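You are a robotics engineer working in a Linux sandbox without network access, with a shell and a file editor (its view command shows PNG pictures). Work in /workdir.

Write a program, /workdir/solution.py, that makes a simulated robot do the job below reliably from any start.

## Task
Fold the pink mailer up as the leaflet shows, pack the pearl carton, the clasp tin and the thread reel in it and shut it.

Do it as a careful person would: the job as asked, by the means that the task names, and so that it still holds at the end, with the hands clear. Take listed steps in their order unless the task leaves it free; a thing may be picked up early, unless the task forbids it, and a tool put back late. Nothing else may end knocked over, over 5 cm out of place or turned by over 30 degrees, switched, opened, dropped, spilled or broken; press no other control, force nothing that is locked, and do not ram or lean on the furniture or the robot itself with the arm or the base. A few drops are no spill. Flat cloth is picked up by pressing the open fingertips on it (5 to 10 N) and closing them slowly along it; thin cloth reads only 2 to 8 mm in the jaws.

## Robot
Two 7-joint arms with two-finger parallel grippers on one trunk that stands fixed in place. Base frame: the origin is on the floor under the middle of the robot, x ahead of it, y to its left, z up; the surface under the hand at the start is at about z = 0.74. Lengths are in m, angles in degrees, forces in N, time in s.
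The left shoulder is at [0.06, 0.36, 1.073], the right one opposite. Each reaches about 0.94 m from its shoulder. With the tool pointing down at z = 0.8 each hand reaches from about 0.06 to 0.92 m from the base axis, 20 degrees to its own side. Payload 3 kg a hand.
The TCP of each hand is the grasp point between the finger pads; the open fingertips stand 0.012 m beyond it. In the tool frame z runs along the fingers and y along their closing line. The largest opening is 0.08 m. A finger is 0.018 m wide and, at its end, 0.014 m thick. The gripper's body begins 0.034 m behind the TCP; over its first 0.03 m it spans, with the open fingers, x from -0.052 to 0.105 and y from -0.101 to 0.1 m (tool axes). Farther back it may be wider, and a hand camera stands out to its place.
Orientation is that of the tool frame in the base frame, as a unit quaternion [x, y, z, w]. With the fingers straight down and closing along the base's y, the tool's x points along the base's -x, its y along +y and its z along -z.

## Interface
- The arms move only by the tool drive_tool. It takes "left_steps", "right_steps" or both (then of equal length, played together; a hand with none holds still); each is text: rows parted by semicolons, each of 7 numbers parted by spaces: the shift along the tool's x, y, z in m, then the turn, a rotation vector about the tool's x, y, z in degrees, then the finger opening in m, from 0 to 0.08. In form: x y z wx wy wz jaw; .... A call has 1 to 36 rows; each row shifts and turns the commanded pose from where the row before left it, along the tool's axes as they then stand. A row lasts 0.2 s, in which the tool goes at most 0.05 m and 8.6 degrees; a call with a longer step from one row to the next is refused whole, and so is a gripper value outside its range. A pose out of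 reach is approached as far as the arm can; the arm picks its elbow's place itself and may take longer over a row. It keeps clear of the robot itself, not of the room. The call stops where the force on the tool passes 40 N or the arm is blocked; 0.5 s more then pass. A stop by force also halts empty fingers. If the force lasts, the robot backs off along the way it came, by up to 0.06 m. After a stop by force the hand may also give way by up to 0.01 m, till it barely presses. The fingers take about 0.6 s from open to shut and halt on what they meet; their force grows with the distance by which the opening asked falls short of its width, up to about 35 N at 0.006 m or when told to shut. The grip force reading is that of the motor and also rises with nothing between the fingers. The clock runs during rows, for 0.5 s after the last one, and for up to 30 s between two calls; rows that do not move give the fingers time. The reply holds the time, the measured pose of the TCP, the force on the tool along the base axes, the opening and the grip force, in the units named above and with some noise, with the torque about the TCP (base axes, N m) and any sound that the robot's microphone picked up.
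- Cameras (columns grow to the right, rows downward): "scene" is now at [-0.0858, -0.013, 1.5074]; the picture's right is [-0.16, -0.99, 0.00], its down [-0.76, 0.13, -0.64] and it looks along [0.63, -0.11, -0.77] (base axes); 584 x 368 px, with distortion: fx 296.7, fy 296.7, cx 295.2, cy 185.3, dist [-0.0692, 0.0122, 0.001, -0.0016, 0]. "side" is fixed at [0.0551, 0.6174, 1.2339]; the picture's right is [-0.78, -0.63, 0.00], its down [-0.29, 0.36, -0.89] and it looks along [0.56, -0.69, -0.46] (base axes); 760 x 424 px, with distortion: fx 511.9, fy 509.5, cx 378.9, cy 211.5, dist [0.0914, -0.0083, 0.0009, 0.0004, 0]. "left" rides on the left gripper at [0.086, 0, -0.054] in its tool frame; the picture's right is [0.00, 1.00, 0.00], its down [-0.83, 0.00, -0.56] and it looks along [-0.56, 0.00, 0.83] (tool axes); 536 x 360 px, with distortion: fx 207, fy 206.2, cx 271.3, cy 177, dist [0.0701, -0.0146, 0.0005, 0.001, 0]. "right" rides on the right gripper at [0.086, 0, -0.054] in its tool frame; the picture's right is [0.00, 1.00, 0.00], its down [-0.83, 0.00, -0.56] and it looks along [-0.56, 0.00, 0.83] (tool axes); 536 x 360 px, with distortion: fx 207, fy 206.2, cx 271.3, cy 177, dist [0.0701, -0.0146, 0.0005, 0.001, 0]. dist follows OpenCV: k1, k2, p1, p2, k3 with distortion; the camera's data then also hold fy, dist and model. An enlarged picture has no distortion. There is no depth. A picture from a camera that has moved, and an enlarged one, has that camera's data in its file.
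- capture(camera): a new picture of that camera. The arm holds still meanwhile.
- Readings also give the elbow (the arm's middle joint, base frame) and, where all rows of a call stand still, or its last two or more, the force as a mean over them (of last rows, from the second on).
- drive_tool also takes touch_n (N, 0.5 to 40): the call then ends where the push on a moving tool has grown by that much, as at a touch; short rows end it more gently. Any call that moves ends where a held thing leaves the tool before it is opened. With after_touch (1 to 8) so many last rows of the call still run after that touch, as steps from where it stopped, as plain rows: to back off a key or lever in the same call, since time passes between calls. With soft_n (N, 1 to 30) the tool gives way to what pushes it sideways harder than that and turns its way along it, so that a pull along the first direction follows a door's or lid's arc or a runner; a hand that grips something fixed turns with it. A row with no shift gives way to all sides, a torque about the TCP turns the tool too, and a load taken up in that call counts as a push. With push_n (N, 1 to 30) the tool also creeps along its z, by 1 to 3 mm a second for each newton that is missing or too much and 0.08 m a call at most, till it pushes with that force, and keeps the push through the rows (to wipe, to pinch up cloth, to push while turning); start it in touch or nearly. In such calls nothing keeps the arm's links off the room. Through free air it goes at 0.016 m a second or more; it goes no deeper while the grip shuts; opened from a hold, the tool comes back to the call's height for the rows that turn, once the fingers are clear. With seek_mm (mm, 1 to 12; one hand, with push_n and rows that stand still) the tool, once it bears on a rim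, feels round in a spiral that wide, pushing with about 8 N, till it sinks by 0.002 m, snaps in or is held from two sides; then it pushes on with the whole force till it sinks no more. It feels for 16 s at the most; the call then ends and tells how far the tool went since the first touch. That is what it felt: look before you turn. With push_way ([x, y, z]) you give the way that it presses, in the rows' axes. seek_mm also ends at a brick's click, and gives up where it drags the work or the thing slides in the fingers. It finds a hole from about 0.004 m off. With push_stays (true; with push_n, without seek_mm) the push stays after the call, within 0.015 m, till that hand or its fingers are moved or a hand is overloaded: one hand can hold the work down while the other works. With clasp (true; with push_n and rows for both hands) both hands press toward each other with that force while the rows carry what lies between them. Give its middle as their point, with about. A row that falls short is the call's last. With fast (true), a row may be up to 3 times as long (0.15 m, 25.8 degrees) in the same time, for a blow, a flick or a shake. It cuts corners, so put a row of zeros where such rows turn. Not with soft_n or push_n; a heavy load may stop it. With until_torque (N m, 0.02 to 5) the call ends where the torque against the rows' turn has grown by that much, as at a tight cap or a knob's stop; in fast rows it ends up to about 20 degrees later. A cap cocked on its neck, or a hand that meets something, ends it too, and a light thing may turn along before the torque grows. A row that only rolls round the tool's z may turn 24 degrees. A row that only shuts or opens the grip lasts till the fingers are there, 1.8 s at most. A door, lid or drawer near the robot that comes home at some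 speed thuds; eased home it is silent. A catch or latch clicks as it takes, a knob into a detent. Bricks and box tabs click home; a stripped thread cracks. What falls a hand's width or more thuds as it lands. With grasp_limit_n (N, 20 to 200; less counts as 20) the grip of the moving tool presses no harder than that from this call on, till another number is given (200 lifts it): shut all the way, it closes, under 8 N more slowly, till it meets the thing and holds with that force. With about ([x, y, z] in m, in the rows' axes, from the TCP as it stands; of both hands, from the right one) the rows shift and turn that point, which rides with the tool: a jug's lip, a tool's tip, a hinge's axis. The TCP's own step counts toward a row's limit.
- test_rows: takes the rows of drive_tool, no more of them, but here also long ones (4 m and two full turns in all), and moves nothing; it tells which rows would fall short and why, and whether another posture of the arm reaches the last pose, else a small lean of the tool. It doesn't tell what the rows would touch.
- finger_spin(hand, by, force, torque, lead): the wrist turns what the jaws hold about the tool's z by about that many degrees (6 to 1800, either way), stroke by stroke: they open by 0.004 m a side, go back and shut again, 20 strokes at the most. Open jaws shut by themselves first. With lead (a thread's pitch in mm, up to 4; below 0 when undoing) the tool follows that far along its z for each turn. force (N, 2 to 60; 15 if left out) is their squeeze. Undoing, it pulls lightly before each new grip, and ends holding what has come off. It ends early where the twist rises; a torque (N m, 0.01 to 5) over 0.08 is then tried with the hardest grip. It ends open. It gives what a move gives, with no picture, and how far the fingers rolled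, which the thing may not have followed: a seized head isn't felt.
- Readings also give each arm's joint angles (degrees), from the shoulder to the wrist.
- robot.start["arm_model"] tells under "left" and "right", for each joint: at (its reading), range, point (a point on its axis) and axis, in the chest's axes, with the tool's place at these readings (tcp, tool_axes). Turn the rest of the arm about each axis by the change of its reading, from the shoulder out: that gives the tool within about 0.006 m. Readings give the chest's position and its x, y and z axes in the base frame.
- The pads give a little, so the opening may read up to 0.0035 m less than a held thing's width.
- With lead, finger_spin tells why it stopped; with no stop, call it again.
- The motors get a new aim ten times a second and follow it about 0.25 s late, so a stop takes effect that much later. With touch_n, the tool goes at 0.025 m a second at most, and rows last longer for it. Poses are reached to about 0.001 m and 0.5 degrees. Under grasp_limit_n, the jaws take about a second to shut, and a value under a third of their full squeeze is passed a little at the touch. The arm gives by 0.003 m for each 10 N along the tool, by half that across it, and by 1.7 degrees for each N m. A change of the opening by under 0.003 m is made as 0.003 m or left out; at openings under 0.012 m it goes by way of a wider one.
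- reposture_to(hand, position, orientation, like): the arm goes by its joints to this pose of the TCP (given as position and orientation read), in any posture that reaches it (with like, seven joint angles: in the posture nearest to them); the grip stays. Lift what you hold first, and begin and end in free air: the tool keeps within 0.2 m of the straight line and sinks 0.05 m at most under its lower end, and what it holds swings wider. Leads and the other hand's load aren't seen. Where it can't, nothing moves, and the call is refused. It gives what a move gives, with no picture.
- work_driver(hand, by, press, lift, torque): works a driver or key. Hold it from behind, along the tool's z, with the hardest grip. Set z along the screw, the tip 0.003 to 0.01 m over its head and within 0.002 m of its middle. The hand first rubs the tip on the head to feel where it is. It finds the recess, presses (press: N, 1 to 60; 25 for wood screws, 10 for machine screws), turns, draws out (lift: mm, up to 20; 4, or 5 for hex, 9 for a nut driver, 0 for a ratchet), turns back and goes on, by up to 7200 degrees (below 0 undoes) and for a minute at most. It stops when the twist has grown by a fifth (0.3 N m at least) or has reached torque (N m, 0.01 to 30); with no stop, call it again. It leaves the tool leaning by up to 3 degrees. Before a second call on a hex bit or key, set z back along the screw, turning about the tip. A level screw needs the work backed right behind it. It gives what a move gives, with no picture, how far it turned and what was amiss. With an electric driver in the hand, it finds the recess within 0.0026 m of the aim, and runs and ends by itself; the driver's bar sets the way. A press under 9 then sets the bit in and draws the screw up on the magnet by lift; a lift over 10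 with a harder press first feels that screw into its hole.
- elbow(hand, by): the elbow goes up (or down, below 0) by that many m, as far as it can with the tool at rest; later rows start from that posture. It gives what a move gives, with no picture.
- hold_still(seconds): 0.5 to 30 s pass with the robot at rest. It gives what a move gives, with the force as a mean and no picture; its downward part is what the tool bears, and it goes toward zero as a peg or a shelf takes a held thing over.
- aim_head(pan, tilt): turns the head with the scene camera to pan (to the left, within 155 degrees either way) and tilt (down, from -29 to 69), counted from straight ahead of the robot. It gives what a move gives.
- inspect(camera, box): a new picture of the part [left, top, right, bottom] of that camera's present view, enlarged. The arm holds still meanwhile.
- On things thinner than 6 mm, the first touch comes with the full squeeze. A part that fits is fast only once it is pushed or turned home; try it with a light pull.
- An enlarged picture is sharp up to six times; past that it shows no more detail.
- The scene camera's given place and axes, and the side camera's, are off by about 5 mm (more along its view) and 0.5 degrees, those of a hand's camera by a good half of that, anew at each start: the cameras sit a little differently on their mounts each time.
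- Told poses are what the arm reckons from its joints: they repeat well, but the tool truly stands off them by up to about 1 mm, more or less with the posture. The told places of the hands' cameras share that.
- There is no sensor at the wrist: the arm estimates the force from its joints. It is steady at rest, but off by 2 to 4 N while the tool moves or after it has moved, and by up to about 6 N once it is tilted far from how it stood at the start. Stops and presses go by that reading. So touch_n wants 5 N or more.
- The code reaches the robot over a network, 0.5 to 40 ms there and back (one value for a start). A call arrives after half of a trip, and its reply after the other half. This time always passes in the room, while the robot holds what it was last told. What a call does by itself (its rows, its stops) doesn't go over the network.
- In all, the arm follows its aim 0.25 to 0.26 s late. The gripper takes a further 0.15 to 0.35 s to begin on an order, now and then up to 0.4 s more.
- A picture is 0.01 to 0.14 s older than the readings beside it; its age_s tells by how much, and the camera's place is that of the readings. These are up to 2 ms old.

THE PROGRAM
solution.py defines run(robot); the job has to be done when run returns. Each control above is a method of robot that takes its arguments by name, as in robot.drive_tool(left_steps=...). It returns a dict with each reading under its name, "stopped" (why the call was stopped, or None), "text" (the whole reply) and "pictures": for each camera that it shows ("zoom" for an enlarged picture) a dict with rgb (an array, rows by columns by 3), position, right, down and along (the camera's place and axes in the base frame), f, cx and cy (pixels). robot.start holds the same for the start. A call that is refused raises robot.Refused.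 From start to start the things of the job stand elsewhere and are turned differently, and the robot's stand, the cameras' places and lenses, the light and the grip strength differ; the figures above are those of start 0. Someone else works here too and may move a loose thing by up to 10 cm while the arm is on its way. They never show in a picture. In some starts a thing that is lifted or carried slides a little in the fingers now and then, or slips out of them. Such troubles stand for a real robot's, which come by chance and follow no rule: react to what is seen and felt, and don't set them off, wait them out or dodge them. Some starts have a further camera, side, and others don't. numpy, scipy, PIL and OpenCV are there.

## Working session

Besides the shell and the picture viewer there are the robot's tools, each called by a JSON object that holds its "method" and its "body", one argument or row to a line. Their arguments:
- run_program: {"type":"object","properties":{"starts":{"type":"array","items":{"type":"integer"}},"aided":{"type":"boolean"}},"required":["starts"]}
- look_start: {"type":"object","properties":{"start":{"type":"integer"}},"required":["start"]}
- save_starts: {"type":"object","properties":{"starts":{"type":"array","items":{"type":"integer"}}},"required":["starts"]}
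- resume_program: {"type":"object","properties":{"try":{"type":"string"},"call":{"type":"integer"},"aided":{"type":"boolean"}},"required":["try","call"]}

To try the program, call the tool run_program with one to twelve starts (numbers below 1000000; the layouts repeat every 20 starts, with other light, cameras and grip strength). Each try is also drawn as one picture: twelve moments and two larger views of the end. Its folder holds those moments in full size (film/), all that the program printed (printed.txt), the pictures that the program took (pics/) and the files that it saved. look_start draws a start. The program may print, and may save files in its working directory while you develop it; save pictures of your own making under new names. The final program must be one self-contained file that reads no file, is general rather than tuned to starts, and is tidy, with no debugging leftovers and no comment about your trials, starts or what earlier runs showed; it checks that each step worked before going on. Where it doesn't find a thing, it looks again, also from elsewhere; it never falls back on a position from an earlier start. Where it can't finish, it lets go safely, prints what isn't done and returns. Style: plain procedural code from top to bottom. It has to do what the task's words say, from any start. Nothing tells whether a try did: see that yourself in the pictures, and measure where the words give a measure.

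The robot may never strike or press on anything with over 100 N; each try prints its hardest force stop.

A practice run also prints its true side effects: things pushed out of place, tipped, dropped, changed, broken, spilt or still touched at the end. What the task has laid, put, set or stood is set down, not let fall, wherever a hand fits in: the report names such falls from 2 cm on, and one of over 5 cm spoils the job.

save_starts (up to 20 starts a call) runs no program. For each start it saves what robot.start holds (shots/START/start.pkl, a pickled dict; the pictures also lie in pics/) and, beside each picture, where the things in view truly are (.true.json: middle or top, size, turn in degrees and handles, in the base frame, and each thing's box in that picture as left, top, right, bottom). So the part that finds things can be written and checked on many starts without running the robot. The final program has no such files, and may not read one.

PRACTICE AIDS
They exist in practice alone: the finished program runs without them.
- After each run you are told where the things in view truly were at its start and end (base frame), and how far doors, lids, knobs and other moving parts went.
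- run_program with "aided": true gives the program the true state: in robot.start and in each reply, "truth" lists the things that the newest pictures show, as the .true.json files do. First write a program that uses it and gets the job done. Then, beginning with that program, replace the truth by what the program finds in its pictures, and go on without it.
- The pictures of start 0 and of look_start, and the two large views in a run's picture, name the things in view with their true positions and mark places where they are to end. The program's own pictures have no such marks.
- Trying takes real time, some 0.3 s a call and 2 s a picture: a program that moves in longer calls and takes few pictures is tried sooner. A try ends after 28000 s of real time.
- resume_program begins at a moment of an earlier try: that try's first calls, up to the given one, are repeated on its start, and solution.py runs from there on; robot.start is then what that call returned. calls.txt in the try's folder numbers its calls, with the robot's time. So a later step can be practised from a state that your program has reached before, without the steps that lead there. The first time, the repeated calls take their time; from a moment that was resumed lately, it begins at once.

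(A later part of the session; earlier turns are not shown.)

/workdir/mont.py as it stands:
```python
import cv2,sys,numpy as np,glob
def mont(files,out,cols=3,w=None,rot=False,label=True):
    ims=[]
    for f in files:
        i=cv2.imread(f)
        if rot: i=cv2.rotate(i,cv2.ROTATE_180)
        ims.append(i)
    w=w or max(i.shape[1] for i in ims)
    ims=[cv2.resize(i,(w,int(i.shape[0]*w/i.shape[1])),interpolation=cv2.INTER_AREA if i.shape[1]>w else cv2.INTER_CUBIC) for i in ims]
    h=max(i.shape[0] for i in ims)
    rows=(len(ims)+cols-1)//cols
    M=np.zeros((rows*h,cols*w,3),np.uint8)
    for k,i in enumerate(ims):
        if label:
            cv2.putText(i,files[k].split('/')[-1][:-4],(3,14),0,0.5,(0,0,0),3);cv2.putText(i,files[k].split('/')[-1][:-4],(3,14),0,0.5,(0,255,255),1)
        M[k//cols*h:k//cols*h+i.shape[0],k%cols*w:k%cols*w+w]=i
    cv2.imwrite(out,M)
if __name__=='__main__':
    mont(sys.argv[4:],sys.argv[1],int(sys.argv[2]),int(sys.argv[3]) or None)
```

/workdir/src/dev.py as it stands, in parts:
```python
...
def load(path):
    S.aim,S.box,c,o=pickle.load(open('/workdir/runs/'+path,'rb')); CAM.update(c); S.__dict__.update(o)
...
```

```bash
cd /workdir && ls && cat src/motion.py && cat src/dev.py && cat mk.sh last.sh
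```

```text
__pycache__
exp
last.sh
lib.py
mk.sh
mont.py
parts.py
pics
runs
shots
solution.py
src
start0
tl.py
topview.py
import numpy as np
import cv2
from types import SimpleNamespace
from scipy.spatial.transform import Rotation as Rot

TABLE = 0.74
CARD = 0.003
TIP = 0.012
HALF = 0.0087
HANDS = ('left', 'right')
S = SimpleNamespace()


class Trouble(Exception):
    pass


def sd(a):
    return np.sin(np.radians(a))


def cd(a):
    return np.cos(np.radians(a))


def wrap(a):
    return (a + 180) % 360 - 180


def spin(yaw):
    return Rot.from_euler('z', yaw, degrees=True)


def to_base(p):
    """Mailer frame (origin under the base's middle, x to the right wall, y to the lid) to base frame."""
    return np.array([S.box[0], S.box[1], TABLE]) + spin(S.box[2]).apply(p)


def to_box(p):
    return spin(-S.box[2]).apply(np.asarray(p) - [S.box[0], S.box[1], TABLE])


def turn_of(angles):
    """Tool turn from the heading of its camera side, its lean to that side and its lean to its +y side."""
    az, tx, ty = angles
    return Rot.from_euler('ZYX', [az, tx, 180 + ty], degrees=True)


def angles_of(turn, near):
    az, tx, ty = turn.as_euler('ZYX', degrees=True)
    return np.array([near + wrap(az - near), tx, wrap(ty - 180)])


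def pose(point, az, tx=0, ty=0, jaw=0.0, on=(0, 0)):
    """Pose that brings the fingertips' point `on` (tool x, y) to a point of the base frame."""
    return SimpleNamespace(p=np.array(point, float), a=np.array([az, tx, ty], float), jaw=jaw,
                           on=np.array([on[0], on[1], on[2] if len(on) > 2 else TIP]))


def at(point, az, tx=0, ty=0, jaw=0.0, on=(0, 0)):
    """The same, with point and heading in the mailer's frame."""
    return pose(to_base(point), az + S.box[2], tx, ty, jaw, on)


def tcp_of(q):
    turn = turn_of(q.a)
    return q.p - turn.apply(q.on), turn


def measured(hand):
    return np.array(S.now[hand + '_position']), Rot.from_quat(S.now[hand + '_orientation'])


def felt(hand):
    """Where the point of the last pose truly stands, in the base frame."""
    p, turn = measured(hand)
    return p + turn.apply(S.aim[hand].on)


def gap(hand):
    return S.now[hand + '_finger_gap']


def resync(hand):
    p, turn = measured(hand)
    old = S.aim[hand]
    S.aim[hand] = pose(p + turn.apply(old.on), *angles_of(turn, old.a[0]), old.jaw, old.on)


def shifted(hand, by=(0, 0, 0), jaw=None):
    """The hand's present pose, shifted in the mailer's frame."""
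    q = S.aim[hand]
    return pose(q.p + spin(S.box[2]).apply(by), *q.a, q.jaw if jaw is None else jaw, q.on)


def seen_from(q, on):
    return pose(q.p + turn_of(q.a).apply(on - q.on), *q.a, q.jaw, on)


def between(a, b, f):
    return pose(a.p + (b.p - a.p) * f, *(a.a + (b.a - a.a) * f), a.jaw + (b.jaw - a.jaw) * f, b.on)


def rows_of(a, poses):
    rows = []
    p, turn = tcp_of(a)
    for q in poses:
        p2, turn2 = tcp_of(q)
        step = [*turn.inv().apply(p2 - p), *(turn.inv() * turn2).as_rotvec(degrees=True), np.clip(q.jaw, 0, 0.08)]
        rows.append(' '.join('%.6f' % v for v in step))
        p, turn = p2, turn2
    return ';'.join(rows)


def go(ways, v=0.03, w=7, rest=0, **options):
    """Drive one or both hands through their lists of poses; v (m) and w (degrees) are the most per row."""
    ways = {h: way if isinstance(way, list) else [way] for h, way in ways.items()}
    last = {h: S.aim[h] for h in ways}
    plan = {h: [] for h in ways}
    for i in range(max(map(len, ways.values()))):
        goal = {h: way[min(i, len(way) - 1)] for h, way in ways.items()}
        last = {h: seen_from(last[h], goal[h].on) for h in ways}
        n = max(max(np.linalg.norm(goal[h].p - last[h].p) / v, np.abs(goal[h].a - last[h].a).sum() / w) for h in ways)
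        n = int(n + 0.999) or 1
        for h in ways:
            plan[h] += [between(last[h], goal[h], k / n) for k in range(1, n + 1)]
        last = goal
    for h in ways:
        plan[h] += [last[h]] * rest
    for k in range(0, len(plan[h]), 36):
        steps = {h + '_steps': rows_of(S.aim[h], plan[h][k:k + 36]) for h in ways}
        S.now = S.robot.drive_tool(**steps, **options)
        for h in ways:
            S.aim[h] = plan[h][k:k + 36][-1]
        if S.now['stopped'] or 'out of reach' in S.now['text']:
            for h in ways:
                resync(h)
            raise Trouble(S.now['stopped'] or [l for l in S.now['text'].split('\n') if 'out of reach' in l][0])


def trim(*hands):
    """In free air, draw the reckoned pose toward the measured one, so that small errors don't add up."""
    for hand in hands:
        S.aim[hand].p += 0.5 * (felt(hand) - S.aim[hand].p)


def travel(ways, **options):
    go(ways, **options)
    trim(*ways)


def begin(robot):
    S.robot, S.now = robot, robot.start
    S.box = np.array([0.5, 0.2, -90.0])
    S.aim = {h: pose((0, 0, 0), -180, jaw=gap(h)) for h in HANDS}
    for h in HANDS:
        resync(h)

import pickle, traceback
np.set_printoptions(precision=1, suppress=True, linewidth=200)
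def log(*a):
    with open('log.txt','a') as f: print(*a,file=f)
def truth():
    t=S.now.get('truth',[])
    return {x['name']:x for x in (t['things'] if isinstance(t,dict) else t)}
SEEN={}
def part(n): return truth().get('pink mailer '+n)
def ang(n):
    t=part(n); return t['now'] if t else float('nan')
def true_box():
    m=truth()['pink mailer']; yaw=m['yaw']
    return np.array([m['centre'][0],m['centre'][1],yaw],float)
def angs():
    T=truth(); o=[]
    for n,t in T.items():
        if 'moves' in t and abs(t['now'])>1.5: o.append(''.join(w[0] for w in n.split()[2:]).upper()+'=%.0f'%t['now'])
    m=T.get('pink mailer')
    if m: o.append('M(%.0f %.0f %.0f y%.0f t%s)'%(*to_box(m['centre'])*1000,wrap(m['yaw']-S.box[2]),m['tilt']))
    return ' '.join(sorted(o))
def status(tag='',hands='lr'):
    s='%-8s'%tag
    for h in HANDS:
        if h[0] in hands:
            s+=' %s[%.1f %.1f %.1f] F[%.0f %.0f %.0f]'%(h[0],*to_box(felt(h))*1000,*spin(-S.box[2]).apply(S.now[h+'_contact_force']))
            if gap(h)>0.0005: s+=' g%.1f'%(gap(h)*1000)
    ex=[l for l in S.now['text'].split('\n') if l and not l.startswith(('clock','left_','right_','chest','head pan','left joints allow','right joints allow','stopped in','stops so far'))]
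    log(s,angs(),' / '.join(ex)[:200])
def proj(cam,P):
    d=np.atleast_2d(P)-cam['position']; z=d@cam['along']; x=d@cam['right']/z; y=d@cam['down']/z
    if 'dist' in cam:
        k1,k2,p1,p2,k3=cam['dist']; r2=x*x+y*y; f=1+r2*(k1+r2*(k2+r2*k3))
        x,y=x*f+2*p1*x*y+p2*(r2+2*x*x),y*f+p1*(r2+2*y*y)+2*p2*x*y
    return np.c_[cam['f']*x+cam['cx'],cam.get('fy',cam['f'])*y+cam['cy']]
CAM={}
def shot(cam,p=None,r=0.2):
    if p is None or cam not in CAM or cam in HANDS:
        r_=S.robot.capture(camera=cam); CAM[cam]=r_['pictures'][cam]; S.now=dict(S.now,truth=r_.get('truth',[]))
        if p is None: return CAM[cam]
    c=CAM[cam]; P=to_base(p); u=proj(c,P)[0]; s=c['f']*r/((P-c['position'])@c['along']); h,w=c['rgb'].shape[:2]
    box=[int(max(0,u[0]-s)),int(max(0,u[1]-s*h/w)),int(min(w,u[0]+s)),int(min(h,u[1]+s*h/w))]
    r_=S.robot.inspect(camera=cam,box=box); return r_['pictures']['zoom']
def save(name):
    pickle.dump((S.aim,S.box,{k:{a:b for a,b in v.items()} for k,v in CAM.items()},{k:v for k,v in S.__dict__.items() if k not in('robot','now','aim','box')}),open('state_%s.pkl'%name,'wb')); log('SAVED',name,'clock',S.now['clock'])
def load(path):
    S.aim,S.box,c,o=pickle.load(open('/workdir/runs/'+path,'rb')); CAM.update(c); S.__dict__.update(o)
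def run(robot):
    begin(robot)
    for k in ('scene','side'):
        if k in robot.start.get('pictures',{}): CAM[k]=robot.start['pictures'][k]
    try: job()
    except Trouble as e:
        log('TROUBLE',str(e)[:220],[f.name+':%d'%f.lineno for f in traceback.extract_tb(e.__traceback__)][1:-1]); status('abort'); shot('side',(0,0,0.05),0.3); shot('scene',(0,0,0.05),0.3)
    except Exception:
        log(traceback.format_exc()[-600:])
#!/bin/bash
cat /workdir/src/motion.py /workdir/src/dev.py "$@" > /workdir/solution.py; python3 -m py_compile /workdir/solution.py
#!/bin/bash
R=$(ls -dt /workdir/runs/* | head -1); echo $R
cat $R/log.txt 2>/dev/null
grep SAVED $R/log.txt | while read a n b t; do awk -v t=$t -v n=$n '($2-t)<0.051 && ($2-t)>-0.051 {c=$1} END{print "state",n,"= call",c}' $R/calls.txt; done
F=$(ls $R/pics/*zoom.png 2>/dev/null| tail -${3:-12}); [ -n "$F" ] && python3 /workdir/mont.py /workdir/pics/a.png ${1:-3} ${2:-560} $F
```

```bash
cd /workdir && ls exp runs && cat exp/f2.py && cat exp/e14.py && cat exp/e13.py
```

```text
exp:
e1.py
e10.py
e11.py
e12.py
e13.py
e14.py
e2.py
e3.py
e4.py
e5.py
e6.py
e7.py
e8.py
e9.py
f1.py
f2.py

runs:
002_start0
003_start0
004_start0
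005_start0
006_start0
007_start0
008_start0
009_start0
010_start0
011_start0
012_start0
013_start0
014_start0
015_start0
016_start0
017_start0
018_start0
019_start0
020_start0
021_start0
022_start0
023_start0
024_start0
025_start0
026_start0
027_start0
028_start0
def job():
    S.box=true_box()
    travel({'left':at((-0.19,0,0.1),-90),'right':at((0.19,0,0.1),-90)})
    for ang_,r,tx,ty,v in ((15,0.19,-15,15,0.006),(-15,0.19,-15,15,0.015),(15,0.12,-15,15,0.015),(-15,0.12,0,20,0.015),(15,0.19,0,20,0.015),(-15,0.19,-10,10,0.025)):
        S.box=true_box()
        def P(s,z,a): return at(spin(a).apply([s*r,0,z]),-90,tx,-s*ty,0.0,(-HALF if tx else 0,-s*0.012))
        B=lambda z,a=0:{'left':P(-1,z,a),'right':P(1,z,a)}
        travel(B(0.02)); go(B(0.007),v=0.006); go(B(0.0),v=0.003); status('down')
        go({'left':[P(-1,0.0,a) for a in np.linspace(0,ang_,4)[1:]],'right':[P(1,0.0,a) for a in np.linspace(0,ang_,4)[1:]]},v=v); status('turn %d'%ang_)
        go({h:shifted(h,(0,0,0.012)) for h in HANDS},v=0.005)
    log(turn_of(S.aim['left'].a).as_matrix().round(2).tolist())
def run(robot):
    init(robot); setM()
    Rr=ori([0,0,-1],[1,0,0]); t=3.5; Rl=ori([sd(t),0,-cd(t)],[0,1,0])
    sgn=np.sign(Rl.apply([0,1,0])@S['MR'].apply([-1,0,0]))
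    move(left=at((-0.3,-0.1,0.3),Rl,0.08),right=at((0.25,-0.1,0.3),Rr,0.08))
    seeall(); log(len(truth()),sgn)
    E=-0.217; off=(0,0.04*sgn,0.012)
    P=lambda x,z: at((x,0,z),Rl,0.08,off)
    H=lambda z,x=0.03: at((x,0,z),Rr,0.075)
    move(left=P(E-0.01,0.03),right=H(0.03))
    for tag,press,inward,v in (('A',0.004,0.15,0.002),('B',0.002,0.15,0.002),('C',0.003,0.1,0.004),('D',0.003,0.2,0.004)):
        setM(); move(left=P(E-0.004,0.010),right=H(0.008),v=0.01)
        move(left=P(E-0.004,0.0012),right=H(0.003-press),v=0.002,hold=1); status(tag+' down')
        i=0.003
        move(left=P(E+i,0.0012),v=0.002,hold=1)
        log('  in',(tip('left',off)*1000).round(1),FM('left').round(0))
        for z in (0.003,0.006,0.010,0.015,0.020,0.03):
            move(left=P(E+i+0.132-np.sqrt(0.132**2-z*z)+inward*z,z),v=v)
            log('  z',(tip('left',off)*1000).round(1),FM('left').round(0),angs())
        p=S['left']; move(left=(p[0]+S['MR'].apply([-0.02,0,0]),p[1],0.08),v=0.005); move(right=H(0.01),v=0.004)
def run(robot):
    init(robot); setM()
    X=0.03; L=0.063
    Rr=ori([0,-0.5,-1],[0.001,1,0])
    H=lambda z: at((X-0.01,0.11,z),Rr,0.0,(0.009,0,0.012))
    p=S['left']; move(left=(p[0]+[0,0,0.02],p[1],0.0),v=0.01)
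    move(left=H(0.012)); move(left=H(-0.001),v=0.002); status('down')
    Rl=ori([0.0,0,-1],[0,-1,0])
    def Q(th,i=0.001):
        if th>90:
            r=0.052
            return at((X,-0.054-(r*cd(th)+0.0015*sd(th))-0.009,r*sd(th)+0.0015-0.0015*cd(th)),Rl)
        return at((X,-0.054-(L*cd(th)+0.0015*sd(th))-0.009+i,L*sd(th)-0.011),Rl)
    a=60
    for tgt in (150,165,177):
        setM()
        move(right=[Q(t) for t in np.r_[np.arange(a,tgt,5),tgt]],hold=2); status('at %d'%tgt)
        if tgt>170: shot('side',(0,-0.02,0.02),0.15)
        move(right=[Q(t) for t in np.arange(tgt,60,-5)],hold=2); status('back','r'); a=65
    shot('side',(0,-0.02,0.02),0.15)
```

View /workdir/start0/pics/000_scene.png

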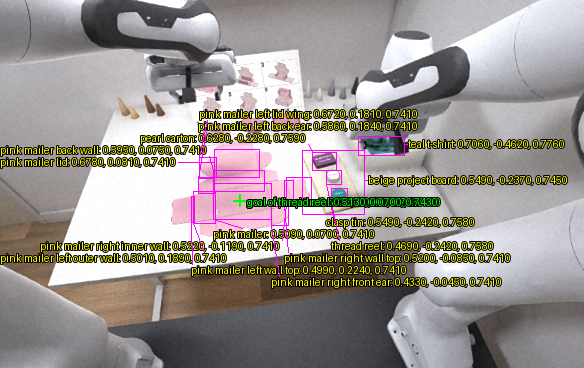

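```bash
cd /workdir && ls pics runs/002_start0 runs/002_start0/pics runs/026_start0 && cat mont.py && cat shots/0/pics/*scene.true.json | head -c 6000
```

```text
pics:
a.png
b.png
m1.png
m2.png

runs/002_start0:
calls.txt
film
film.png
pics
printed.txt
solution.py

runs/002_start0/pics:
000_left.json
000_left.png
000_right.json
000_right.png
000_scene.json
000_scene.png
000_side.json
000_side.png
003_zoom.json
003_zoom.png
004_zoom.json
004_zoom.png
005_zoom.json
005_zoom.png
006_zoom.json
006_zoom.png
007_zoom.json
007_zoom.png
008_zoom.json
008_zoom.png
009_zoom.json
009_zoom.png
010_zoom.json
010_zoom.png
011_zoom.json
011_zoom.png
012_zoom.json
012_zoom.png
015_left.json
015_left.png
016_zoom.json
016_zoom.png
017_zoom.json
017_zoom.png
018_zoom.json
018_zoom.png
019_zoom.json
019_zoom.png
020_zoom.json
020_zoom.png
022_left.json
022_left.png
023_zoom.json
023_zoom.png

runs/026_start0:
calls.txt
film
film.png
log.txt
pics
printed.txt
solution.py
import cv2,sys,numpy as np,glob
def mont(files,out,cols=3,w=None,rot=False,label=True):
    ims=[]
    for f in files:
        i=cv2.imread(f)
        if rot: i=cv2.rotate(i,cv2.ROTATE_180)
        ims.append(i)
    w=w or max(i.shape[1] for i in ims)
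    ims=[cv2.resize(i,(w,int(i.shape[0]*w/i.shape[1])),interpolation=cv2.INTER_AREA if i.shape[1]>w else cv2.INTER_CUBIC) for i in ims]
    h=max(i.shape[0] for i in ims)
    rows=(len(ims)+cols-1)//cols
    M=np.zeros((rows*h,cols*w,3),np.uint8)
    for k,i in enumerate(ims):
        if label:
            cv2.putText(i,files[k].split('/')[-1][:-4],(3,14),0,0.5,(0,0,0),3);cv2.putText(i,files[k].split('/')[-1][:-4],(3,14),0,0.5,(0,255,255),1)
        M[k//cols*h:k//cols*h+i.shape[0],k%cols*w:k%cols*w+w]=i
    cv2.imwrite(out,M)
if __name__=='__main__':
    mont(sys.argv[4:],sys.argv[1],int(sys.argv[2]),int(sys.argv[3]) or None)
{"time_s": 0.0, "things": [{"name": "pink mailer", "centre": [0.509, 0.07, 0.741], "size": [0.176, 0.108, 0.003], "yaw": -86.0, "tilt": 0, "foot_top_z": [0.74, 0.743], "box": [213, 183, 271, 219]}, {"name": "pearl carton", "centre": [0.628, -0.228, 0.759], "size": [0.075, 0.05, 0.018], "yaw": -80.0, "tilt": 0, "foot_top_z": [0.75, 0.768], "box": [312, 152, 336, 170]}, {"name": "pink mailer inside", "top": [0.513, 0.07, 0.743], "size": [0.132, 0.081], "yaw": -86.0}, {"name": "clasp tin", "centre": [0.549, -0.242, 0.758], "size": [0.049, 0.049, 0.017], "yaw": -84.0, "tilt": 0, "foot_top_z": [0.75, 0.767], "box": [326, 170, 341, 184]}, {"name": "thread reel", "centre": [0.469, -0.242, 0.758], "size": [0.048, 0.048, 0.017], "yaw": -84.0, "tilt": 0, "foot_top_z": [0.75, 0.767], "box": [331, 188, 347, 203]}, {"name": "beige project board", "centre": [0.549, -0.237, 0.745], "size": [0.13, 0.26, 0.01], "yaw": -84.0, "tilt": 0, "foot_top_z": [0.74, 0.75], "box": [302, 150, 364, 214]}, {"name": "pink mailer right inner wall", "centre": [0.522, -0.119, 0.741], "handles": [[0.524, -0.142, 0.741]], "moves": "turns", "axis": [-1.0, -0.07, 0.0], "pivot": [0.52, -0.088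, 0.741], "now": 0.0, "shut_open": [90.0, 0.0], "box": [286, 177, 311, 204]}, {"name": "pink mailer back wall", "centre": [0.595, 0.075, 0.741], "moves": "turns", "axis": [0.07, -1.0, 0.0], "pivot": [0.563, 0.073, 0.741], "now": -0.0, "shut_open": [90.0, 0.0], "box": [213, 170, 264, 191]}, {"name": "pink mailer left back ear", "centre": [0.586, 0.184, 0.741], "handles": [[0.581, 0.202, 0.741]], "moves": "turns", "axis": [1.0, 0.07, 0.0], "pivot": [0.59, 0.16, 0.741], "now": 0.0, "shut_open": [90.0, 0.0], "box": [198, 178, 214, 193]}, {"name": "pink mailer right wall top", "centre": [0.52, -0.085, 0.741], "moves": "turns", "axis": [-1.0, -0.07, 0.0], "pivot": [0.52, -0.081, 0.741], "now": 0.0, "shut_open": [90.0, 0.0], "box": [284, 180, 293, 205]}, {"name": "pink mailer left lid wing", "centre": [0.672, 0.181, 0.741], "handles": [[0.681, 0.205, 0.741]], "moves": "turns", "axis": [1.0, 0.07, 0.0], "pivot": [0.672, 0.158, 0.741], "now": 0.0, "shut_open": [90.0, 0.0], "box": [199, 157, 216, 177]}, {"name": "pink mailer left outer wall", "centre": [0.501, 0.189, 0.741], "moves": "turns", "axis": [1.0, 0.07, 0.0], "pivot": [0.503, 0.158, 0.741], "now": -0.0, "shut_open": [90.0, 0.0], "box": [193, 191, 215, 223]}, {"name": "pink mailer lid", "centre": [0.678, 0.081, 0.741], "moves": "turns", "axis": [0.07, -1.0, 0.0], "pivot": [0.626, 0.078, 0.741], "now": -0.0, "shut_open": [90.0, 0.0], "box": [214, 149, 259, 177]}, {"name": "teal t-shirt", "centre": [0.706, -0.462, 0.776], "corners": [[0.606, -0.532, 0.747], [0.655, -0.563, 0.748], [0.824, -0.414, 0.752], [0.75, -0.363, 0.746]], "top_z": 0.855, "own_corners": [[0.71, -0.541, 0.745], [0.702, -0.469, 0.745], [0.804, -0.412, 0.745], [0.629, -0.516, 0.745]], "lies_open": 0.2, "neck": [0.729, -0.378, 0.749], "box": [358, 136, 404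, 155]}, {"name": "pink mailer left wall top", "centre": [0.499, 0.224, 0.741], "moves": "turns", "axis": [1.0, 0.07, 0.0], "pivot": [0.499, 0.221, 0.741], "now": 0.0, "shut_open": [90.0, 0.0], "box": [191, 196, 194, 222]}, {"name": "pink mailer right front ear", "centre": [0.433, -0.045, 0.741], "handles": [[0.438, -0.062, 0.741]], "moves": "turns", "axis": [-1.0, -0.07, 0.0], "pivot": [0.429, -0.021, 0.741], "now": -0.0, "shut_open": [90.0, 0.0], "box": [271, 206, 288, 225]}]}
```

```bash
cd /workdir && python3 mont.py pics/a.png 3 600 runs/002_start0/pics/0{05,06,07,08,09,10,11,12,17}_zoom.png
```

```text
(no output)
```

View /workdir/pics/a.png

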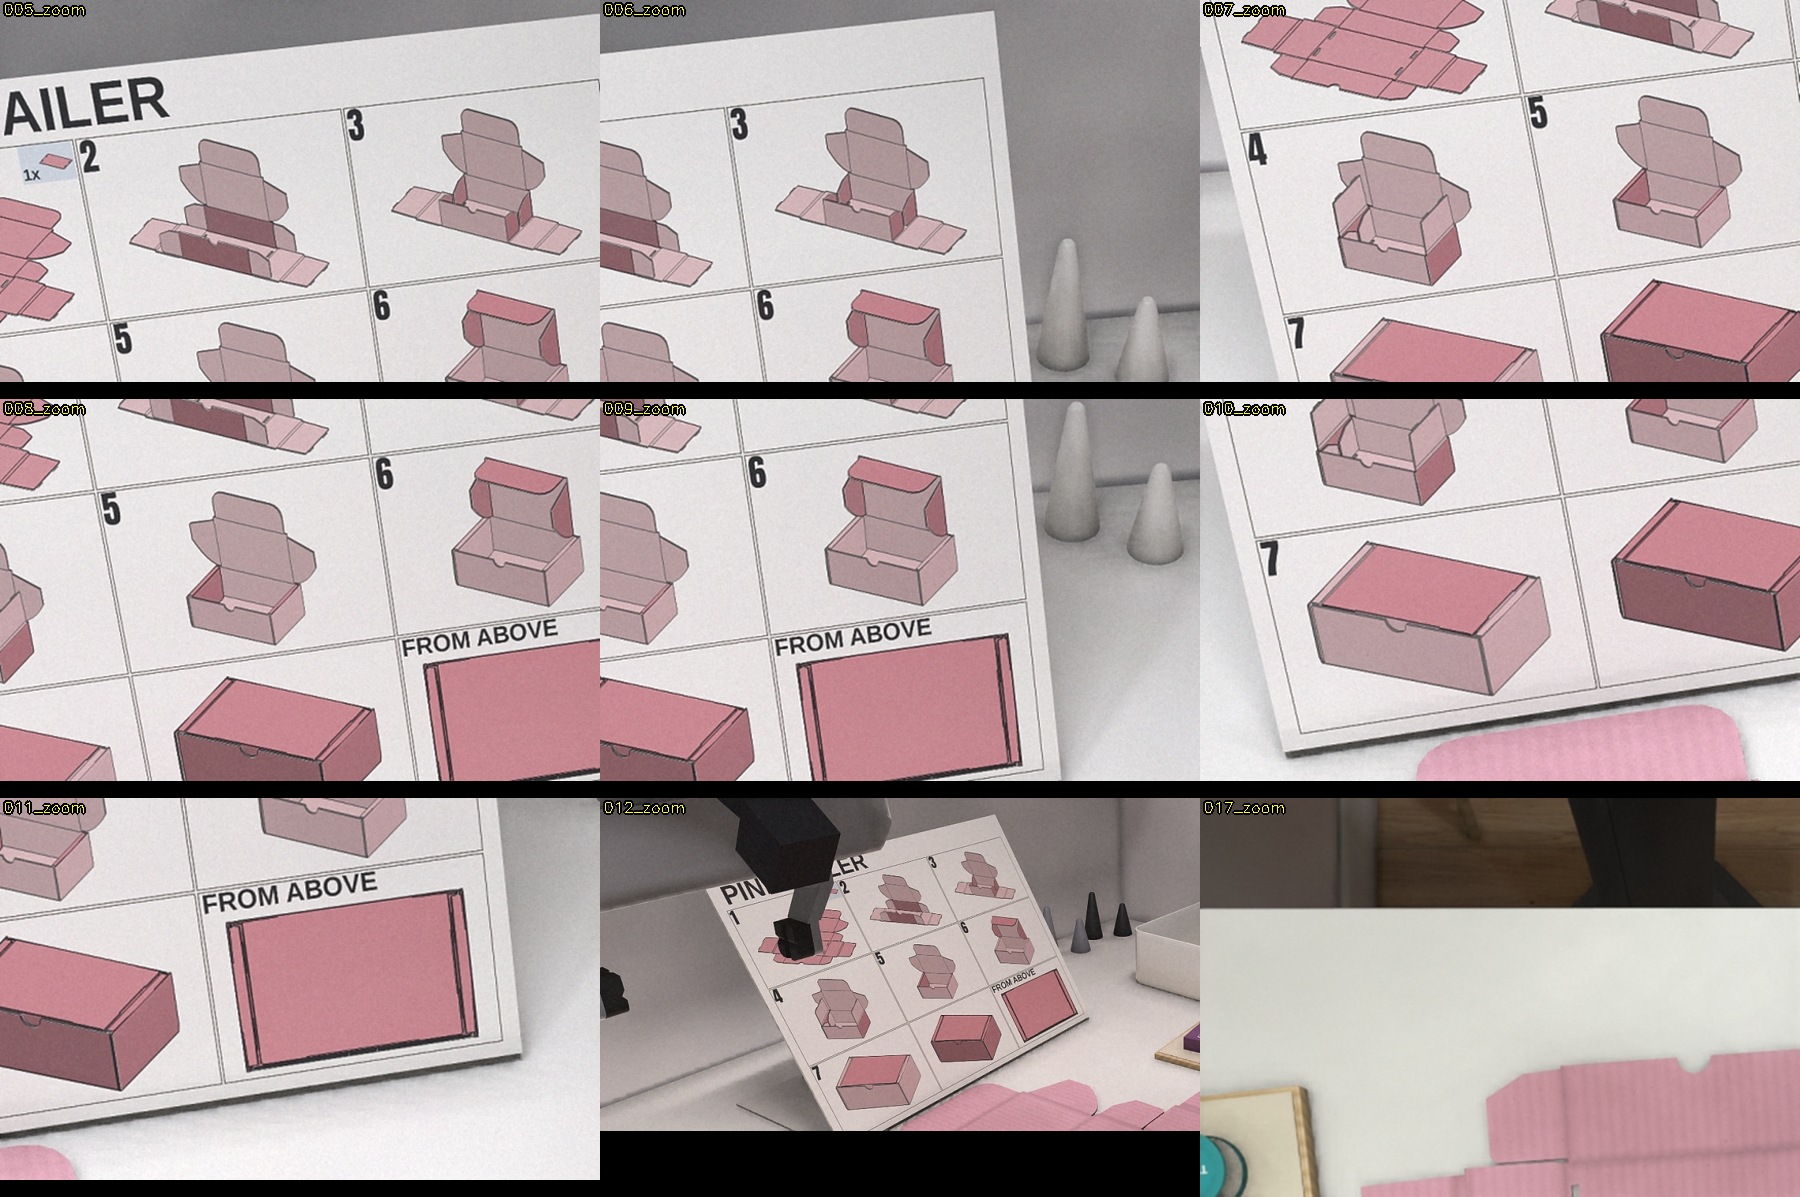

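```bash
cd /workdir && python3 - <<'E'
import json,glob,numpy as np
for s in range(20):
    T={}
    for f in glob.glob(f'shots/{s}/pics/*.true.json'):
        for t in json.load(open(f))['things']: T[t['name']]=t
    m=T.get('pink mailer'); b=T.get('beige project board')
    print(s,'M',m and (m['centre'][:2],m['yaw']),'B',b and (b['centre'][:2],b['yaw']),'side' if glob.glob(f'shots/{s}/pics/*side.png') else '', [n for n in T if not n.startswith(('pink','pearl','clasp','thread','beige'))])
E
python3 mont.py pics/a.png 4 480 shots/{0,1,2,3,4,5,6,7,8,9,10,11,12,13,14,15,16,17,18,19}/pics/000_scene.png
```

```text
0 M ([0.509, 0.07], -86.0) B ([0.549, -0.237], -84.0) side ['teal t-shirt']
1 M ([0.502, 0.123], -52.0) B None side ['teal t-shirt', 'white basket']
2 M ([0.602, 0.192], -71.0) B ([0.561, -0.182], -87.0) side []
3 M ([0.428, 0.09], -133.0) B ([0.482, -0.23], -99.0) side ['teal t-shirt', 'white basket']
4 M ([0.496, 0.002], -48.0) B ([0.463, -0.242], -91.0) side ['teal t-shirt', 'white basket']
5 M ([0.521, 0.209], 138.0) B ([0.468, -0.276], 175.0) side []
6 M ([0.508, 0.197], -117.0) B None side ['teal t-shirt']
7 M ([0.457, 0.122], -69.0) B ([0.455, -0.19], 89.0) side ['teal t-shirt', 'white basket']
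8 M ([0.599, 0.112], -17.0) B ([0.723, -0.168], -100.0) side ['teal t-shirt', 'white basket']
9 M ([0.539, 0.158], -38.0) B None side []
10 M ([0.584, 0.208], 10.0) B None side []
11 M ([0.425, 0.178], -59.0) B ([0.574, -0.202], 85.0) side ['teal t-shirt', 'white basket']
12 M ([0.635, 0.114], 7.0) B ([0.634, -0.205], -88.0) side []
13 M ([0.44, 0.034], -141.0) B ([0.358, -0.345], 9.0) side ['teal t-shirt', 'white basket']
14 M ([0.492, 0.094], -107.0) B ([0.52, -0.265], -109.0) side ['teal t-shirt']
15 M ([0.457, 0.225], 8.0) B ([0.545, -0.122], 134.0) side ['teal t-shirt', 'white basket']
16 M ([0.473, 0.212], -165.0) B ([0.417, -0.236], -1.0) side ['teal t-shirt', 'white basket']
17 M ([0.596, 0.084], -74.0) B ([0.516, -0.245], 19.0) side []
18 M ([0.521, 0.208], -89.0) B ([0.509, -0.253], -13.0) side []
19 M ([0.479, 0.087], -110.0) B ([0.515, -0.229], 88.0) side ['mailer leaflet']
```

View /workdir/pics/a.png

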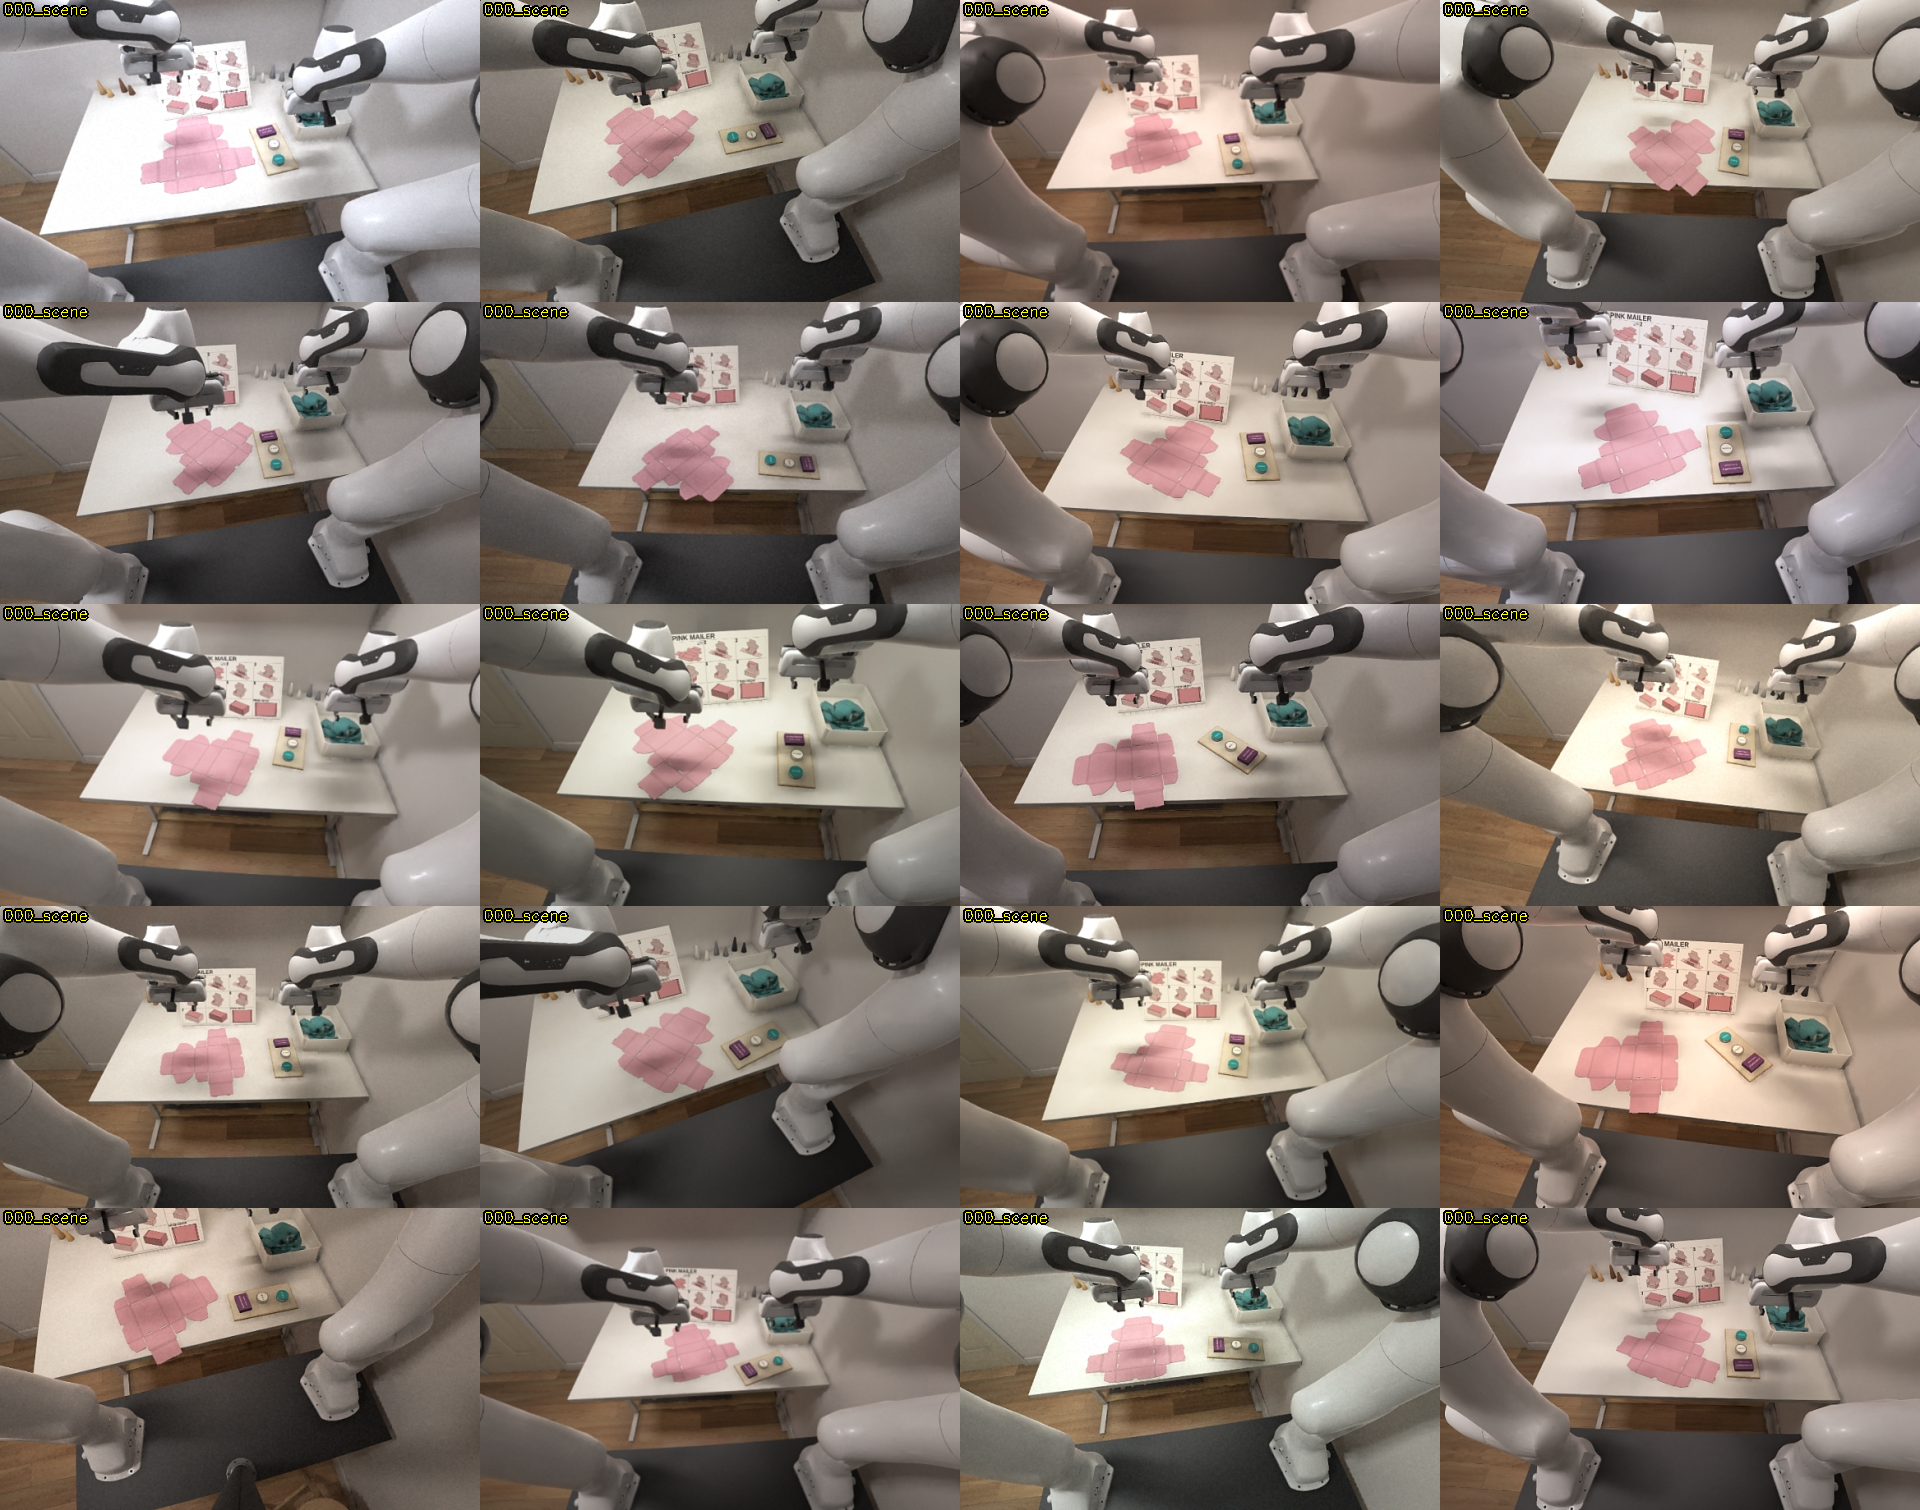

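```bash
cd /workdir && for r in 019 020 021 022 023 024; do echo == $r; grep -c . runs/${r}_start0/log.txt; done 2>/dev/null; grep -l "FW=1[0-9][0-9]" runs/*/log.txt; for f in $(grep -l "FW=1[0-9][0-9]" runs/*/log.txt); do echo $f; cut -c1-150 $f | head -30; done
```

```text
== 019
135
== 020
29
== 021
36
== 022
8
== 023
2
== 024
33
runs/019_start0/log.txt
runs/025_start0/log.txt
runs/019_start0/log.txt
down      l[8.8 37.1 6.8] F[-7 -2 18] r[39.4 -140.5 99.7] F[-1 -1 -1] M(0 0 1 y0 t0)
z 2.0 [  39.9 -116.4  -10.8] [ 0.5 -7.5  0.5] 1.1
z 4.0 [  40.1 -116.2   -8.6] [-0.4 -5.9 -0.9] 3.2
z 6.0 [  40.2 -115.9   -6.2] [ 0.3 -5.2 -1.4] 5.0
z 8.0 [  40.1 -116.    -4.1] [ 0.8 -5.2 -1.8] 5.5
z 10.0 [  40.  -115.7   -2.2] [ 0.3 -7.1 -1.5] 6.2
z 13.0 [  40.2 -115.3    0.9] [ 0.2 -7.7 -1.3] 6.9
z 16.0 [  40.2 -114.9    3.1] [ 0.  -8.5 -1.3] 7.6
z 20.0 [  39.9 -114.3    7.3] [ 1.6 -9.2 -1.5] 9.2
z 25.0 [  39.7 -113.1   12.6] [  0.9 -10.9  -0.6] 11.4
z 30.0 [  39.6 -111.2   17.4] [  1.  -11.8  -0.3] 14.1
z 35.0 [  39.6 -108.3   22.7] [  0.9 -10.4  -0.1] 22.2
z 40.0 [  39.8 -101.8   28. ] [ 0.2 -5.8  0.2] 37.6
  t 43 [ 0.4 -5.8  0.6] 40.6
at 45     r[39.6 -108.6 30.8] F[0 -6 1] FW=41 LOW=1 M(1 3 2 y0 t1) ROW=1
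  back t 40 [ 0.1 -2.9  0.1] 36.2
  back t 35 [-0.6 -1.5  0.2] 31.2
  back t 30 [ 0.2 -2.5  1.7] 27.0
  back t 25 [-0.3 -3.   1.3] 20.7
  back t 20 [ 0.4 -2.   0.9] 16.5
  back t 15 [-0.  -0.6  1.2] 15.5
  back t 10 [ 1.  -0.9  1.4] 15.5
  back t 5 [ 0.2 -1.4  1.6] 15.5
later     FW=16 M(1 3 1 y0 t0) ROW=1
  t 10 [-0.8 -3.3  1.5] 16.2
  t 15 [ 0.2 -2.   1.6] 20.1
  t 20 [-0.2 -2.1  1.3] 24.5
  t 25 [-0.6 -2.7  0.5] 27.1
  t 30 [-1.3 -3.9  0.5] 31.7
  t 35 [-2.1 -4.8  1. ] 34.9
runs/025_start0/log.txt
down      l[19.7 99.3 7.4] F[-11 -10 29] r[38.0 -96.9 43.4] F[-1 -1 1] FW=69 M(-0 -1 2 y0 t0)
at 150    l[20.0 101.8 7.1] F[-8 -8 30] r[27.7 -21.4 33.8] F[-1 -10 13] FW=142 LFE=-10 M(1 1 1 y0 t0) RFE=-10
back      r[30.2 -90.0 46.5] F[-1 -1 0] FW=78 LFE=-1 M(1 1 2 y0 t0) RFE=-1
STOP stopped in row 23 (right hand): the force on the tool passed its limit at 54 N (the readin
abort     l[19.3 103.9 7.3] F[-3 2 5] r[25.5 -18.1 32.8] F[-2 -2 7] g9.5 FW=143 LFE=-17 M(2 6 1 y1 t0) RFE=-17
```

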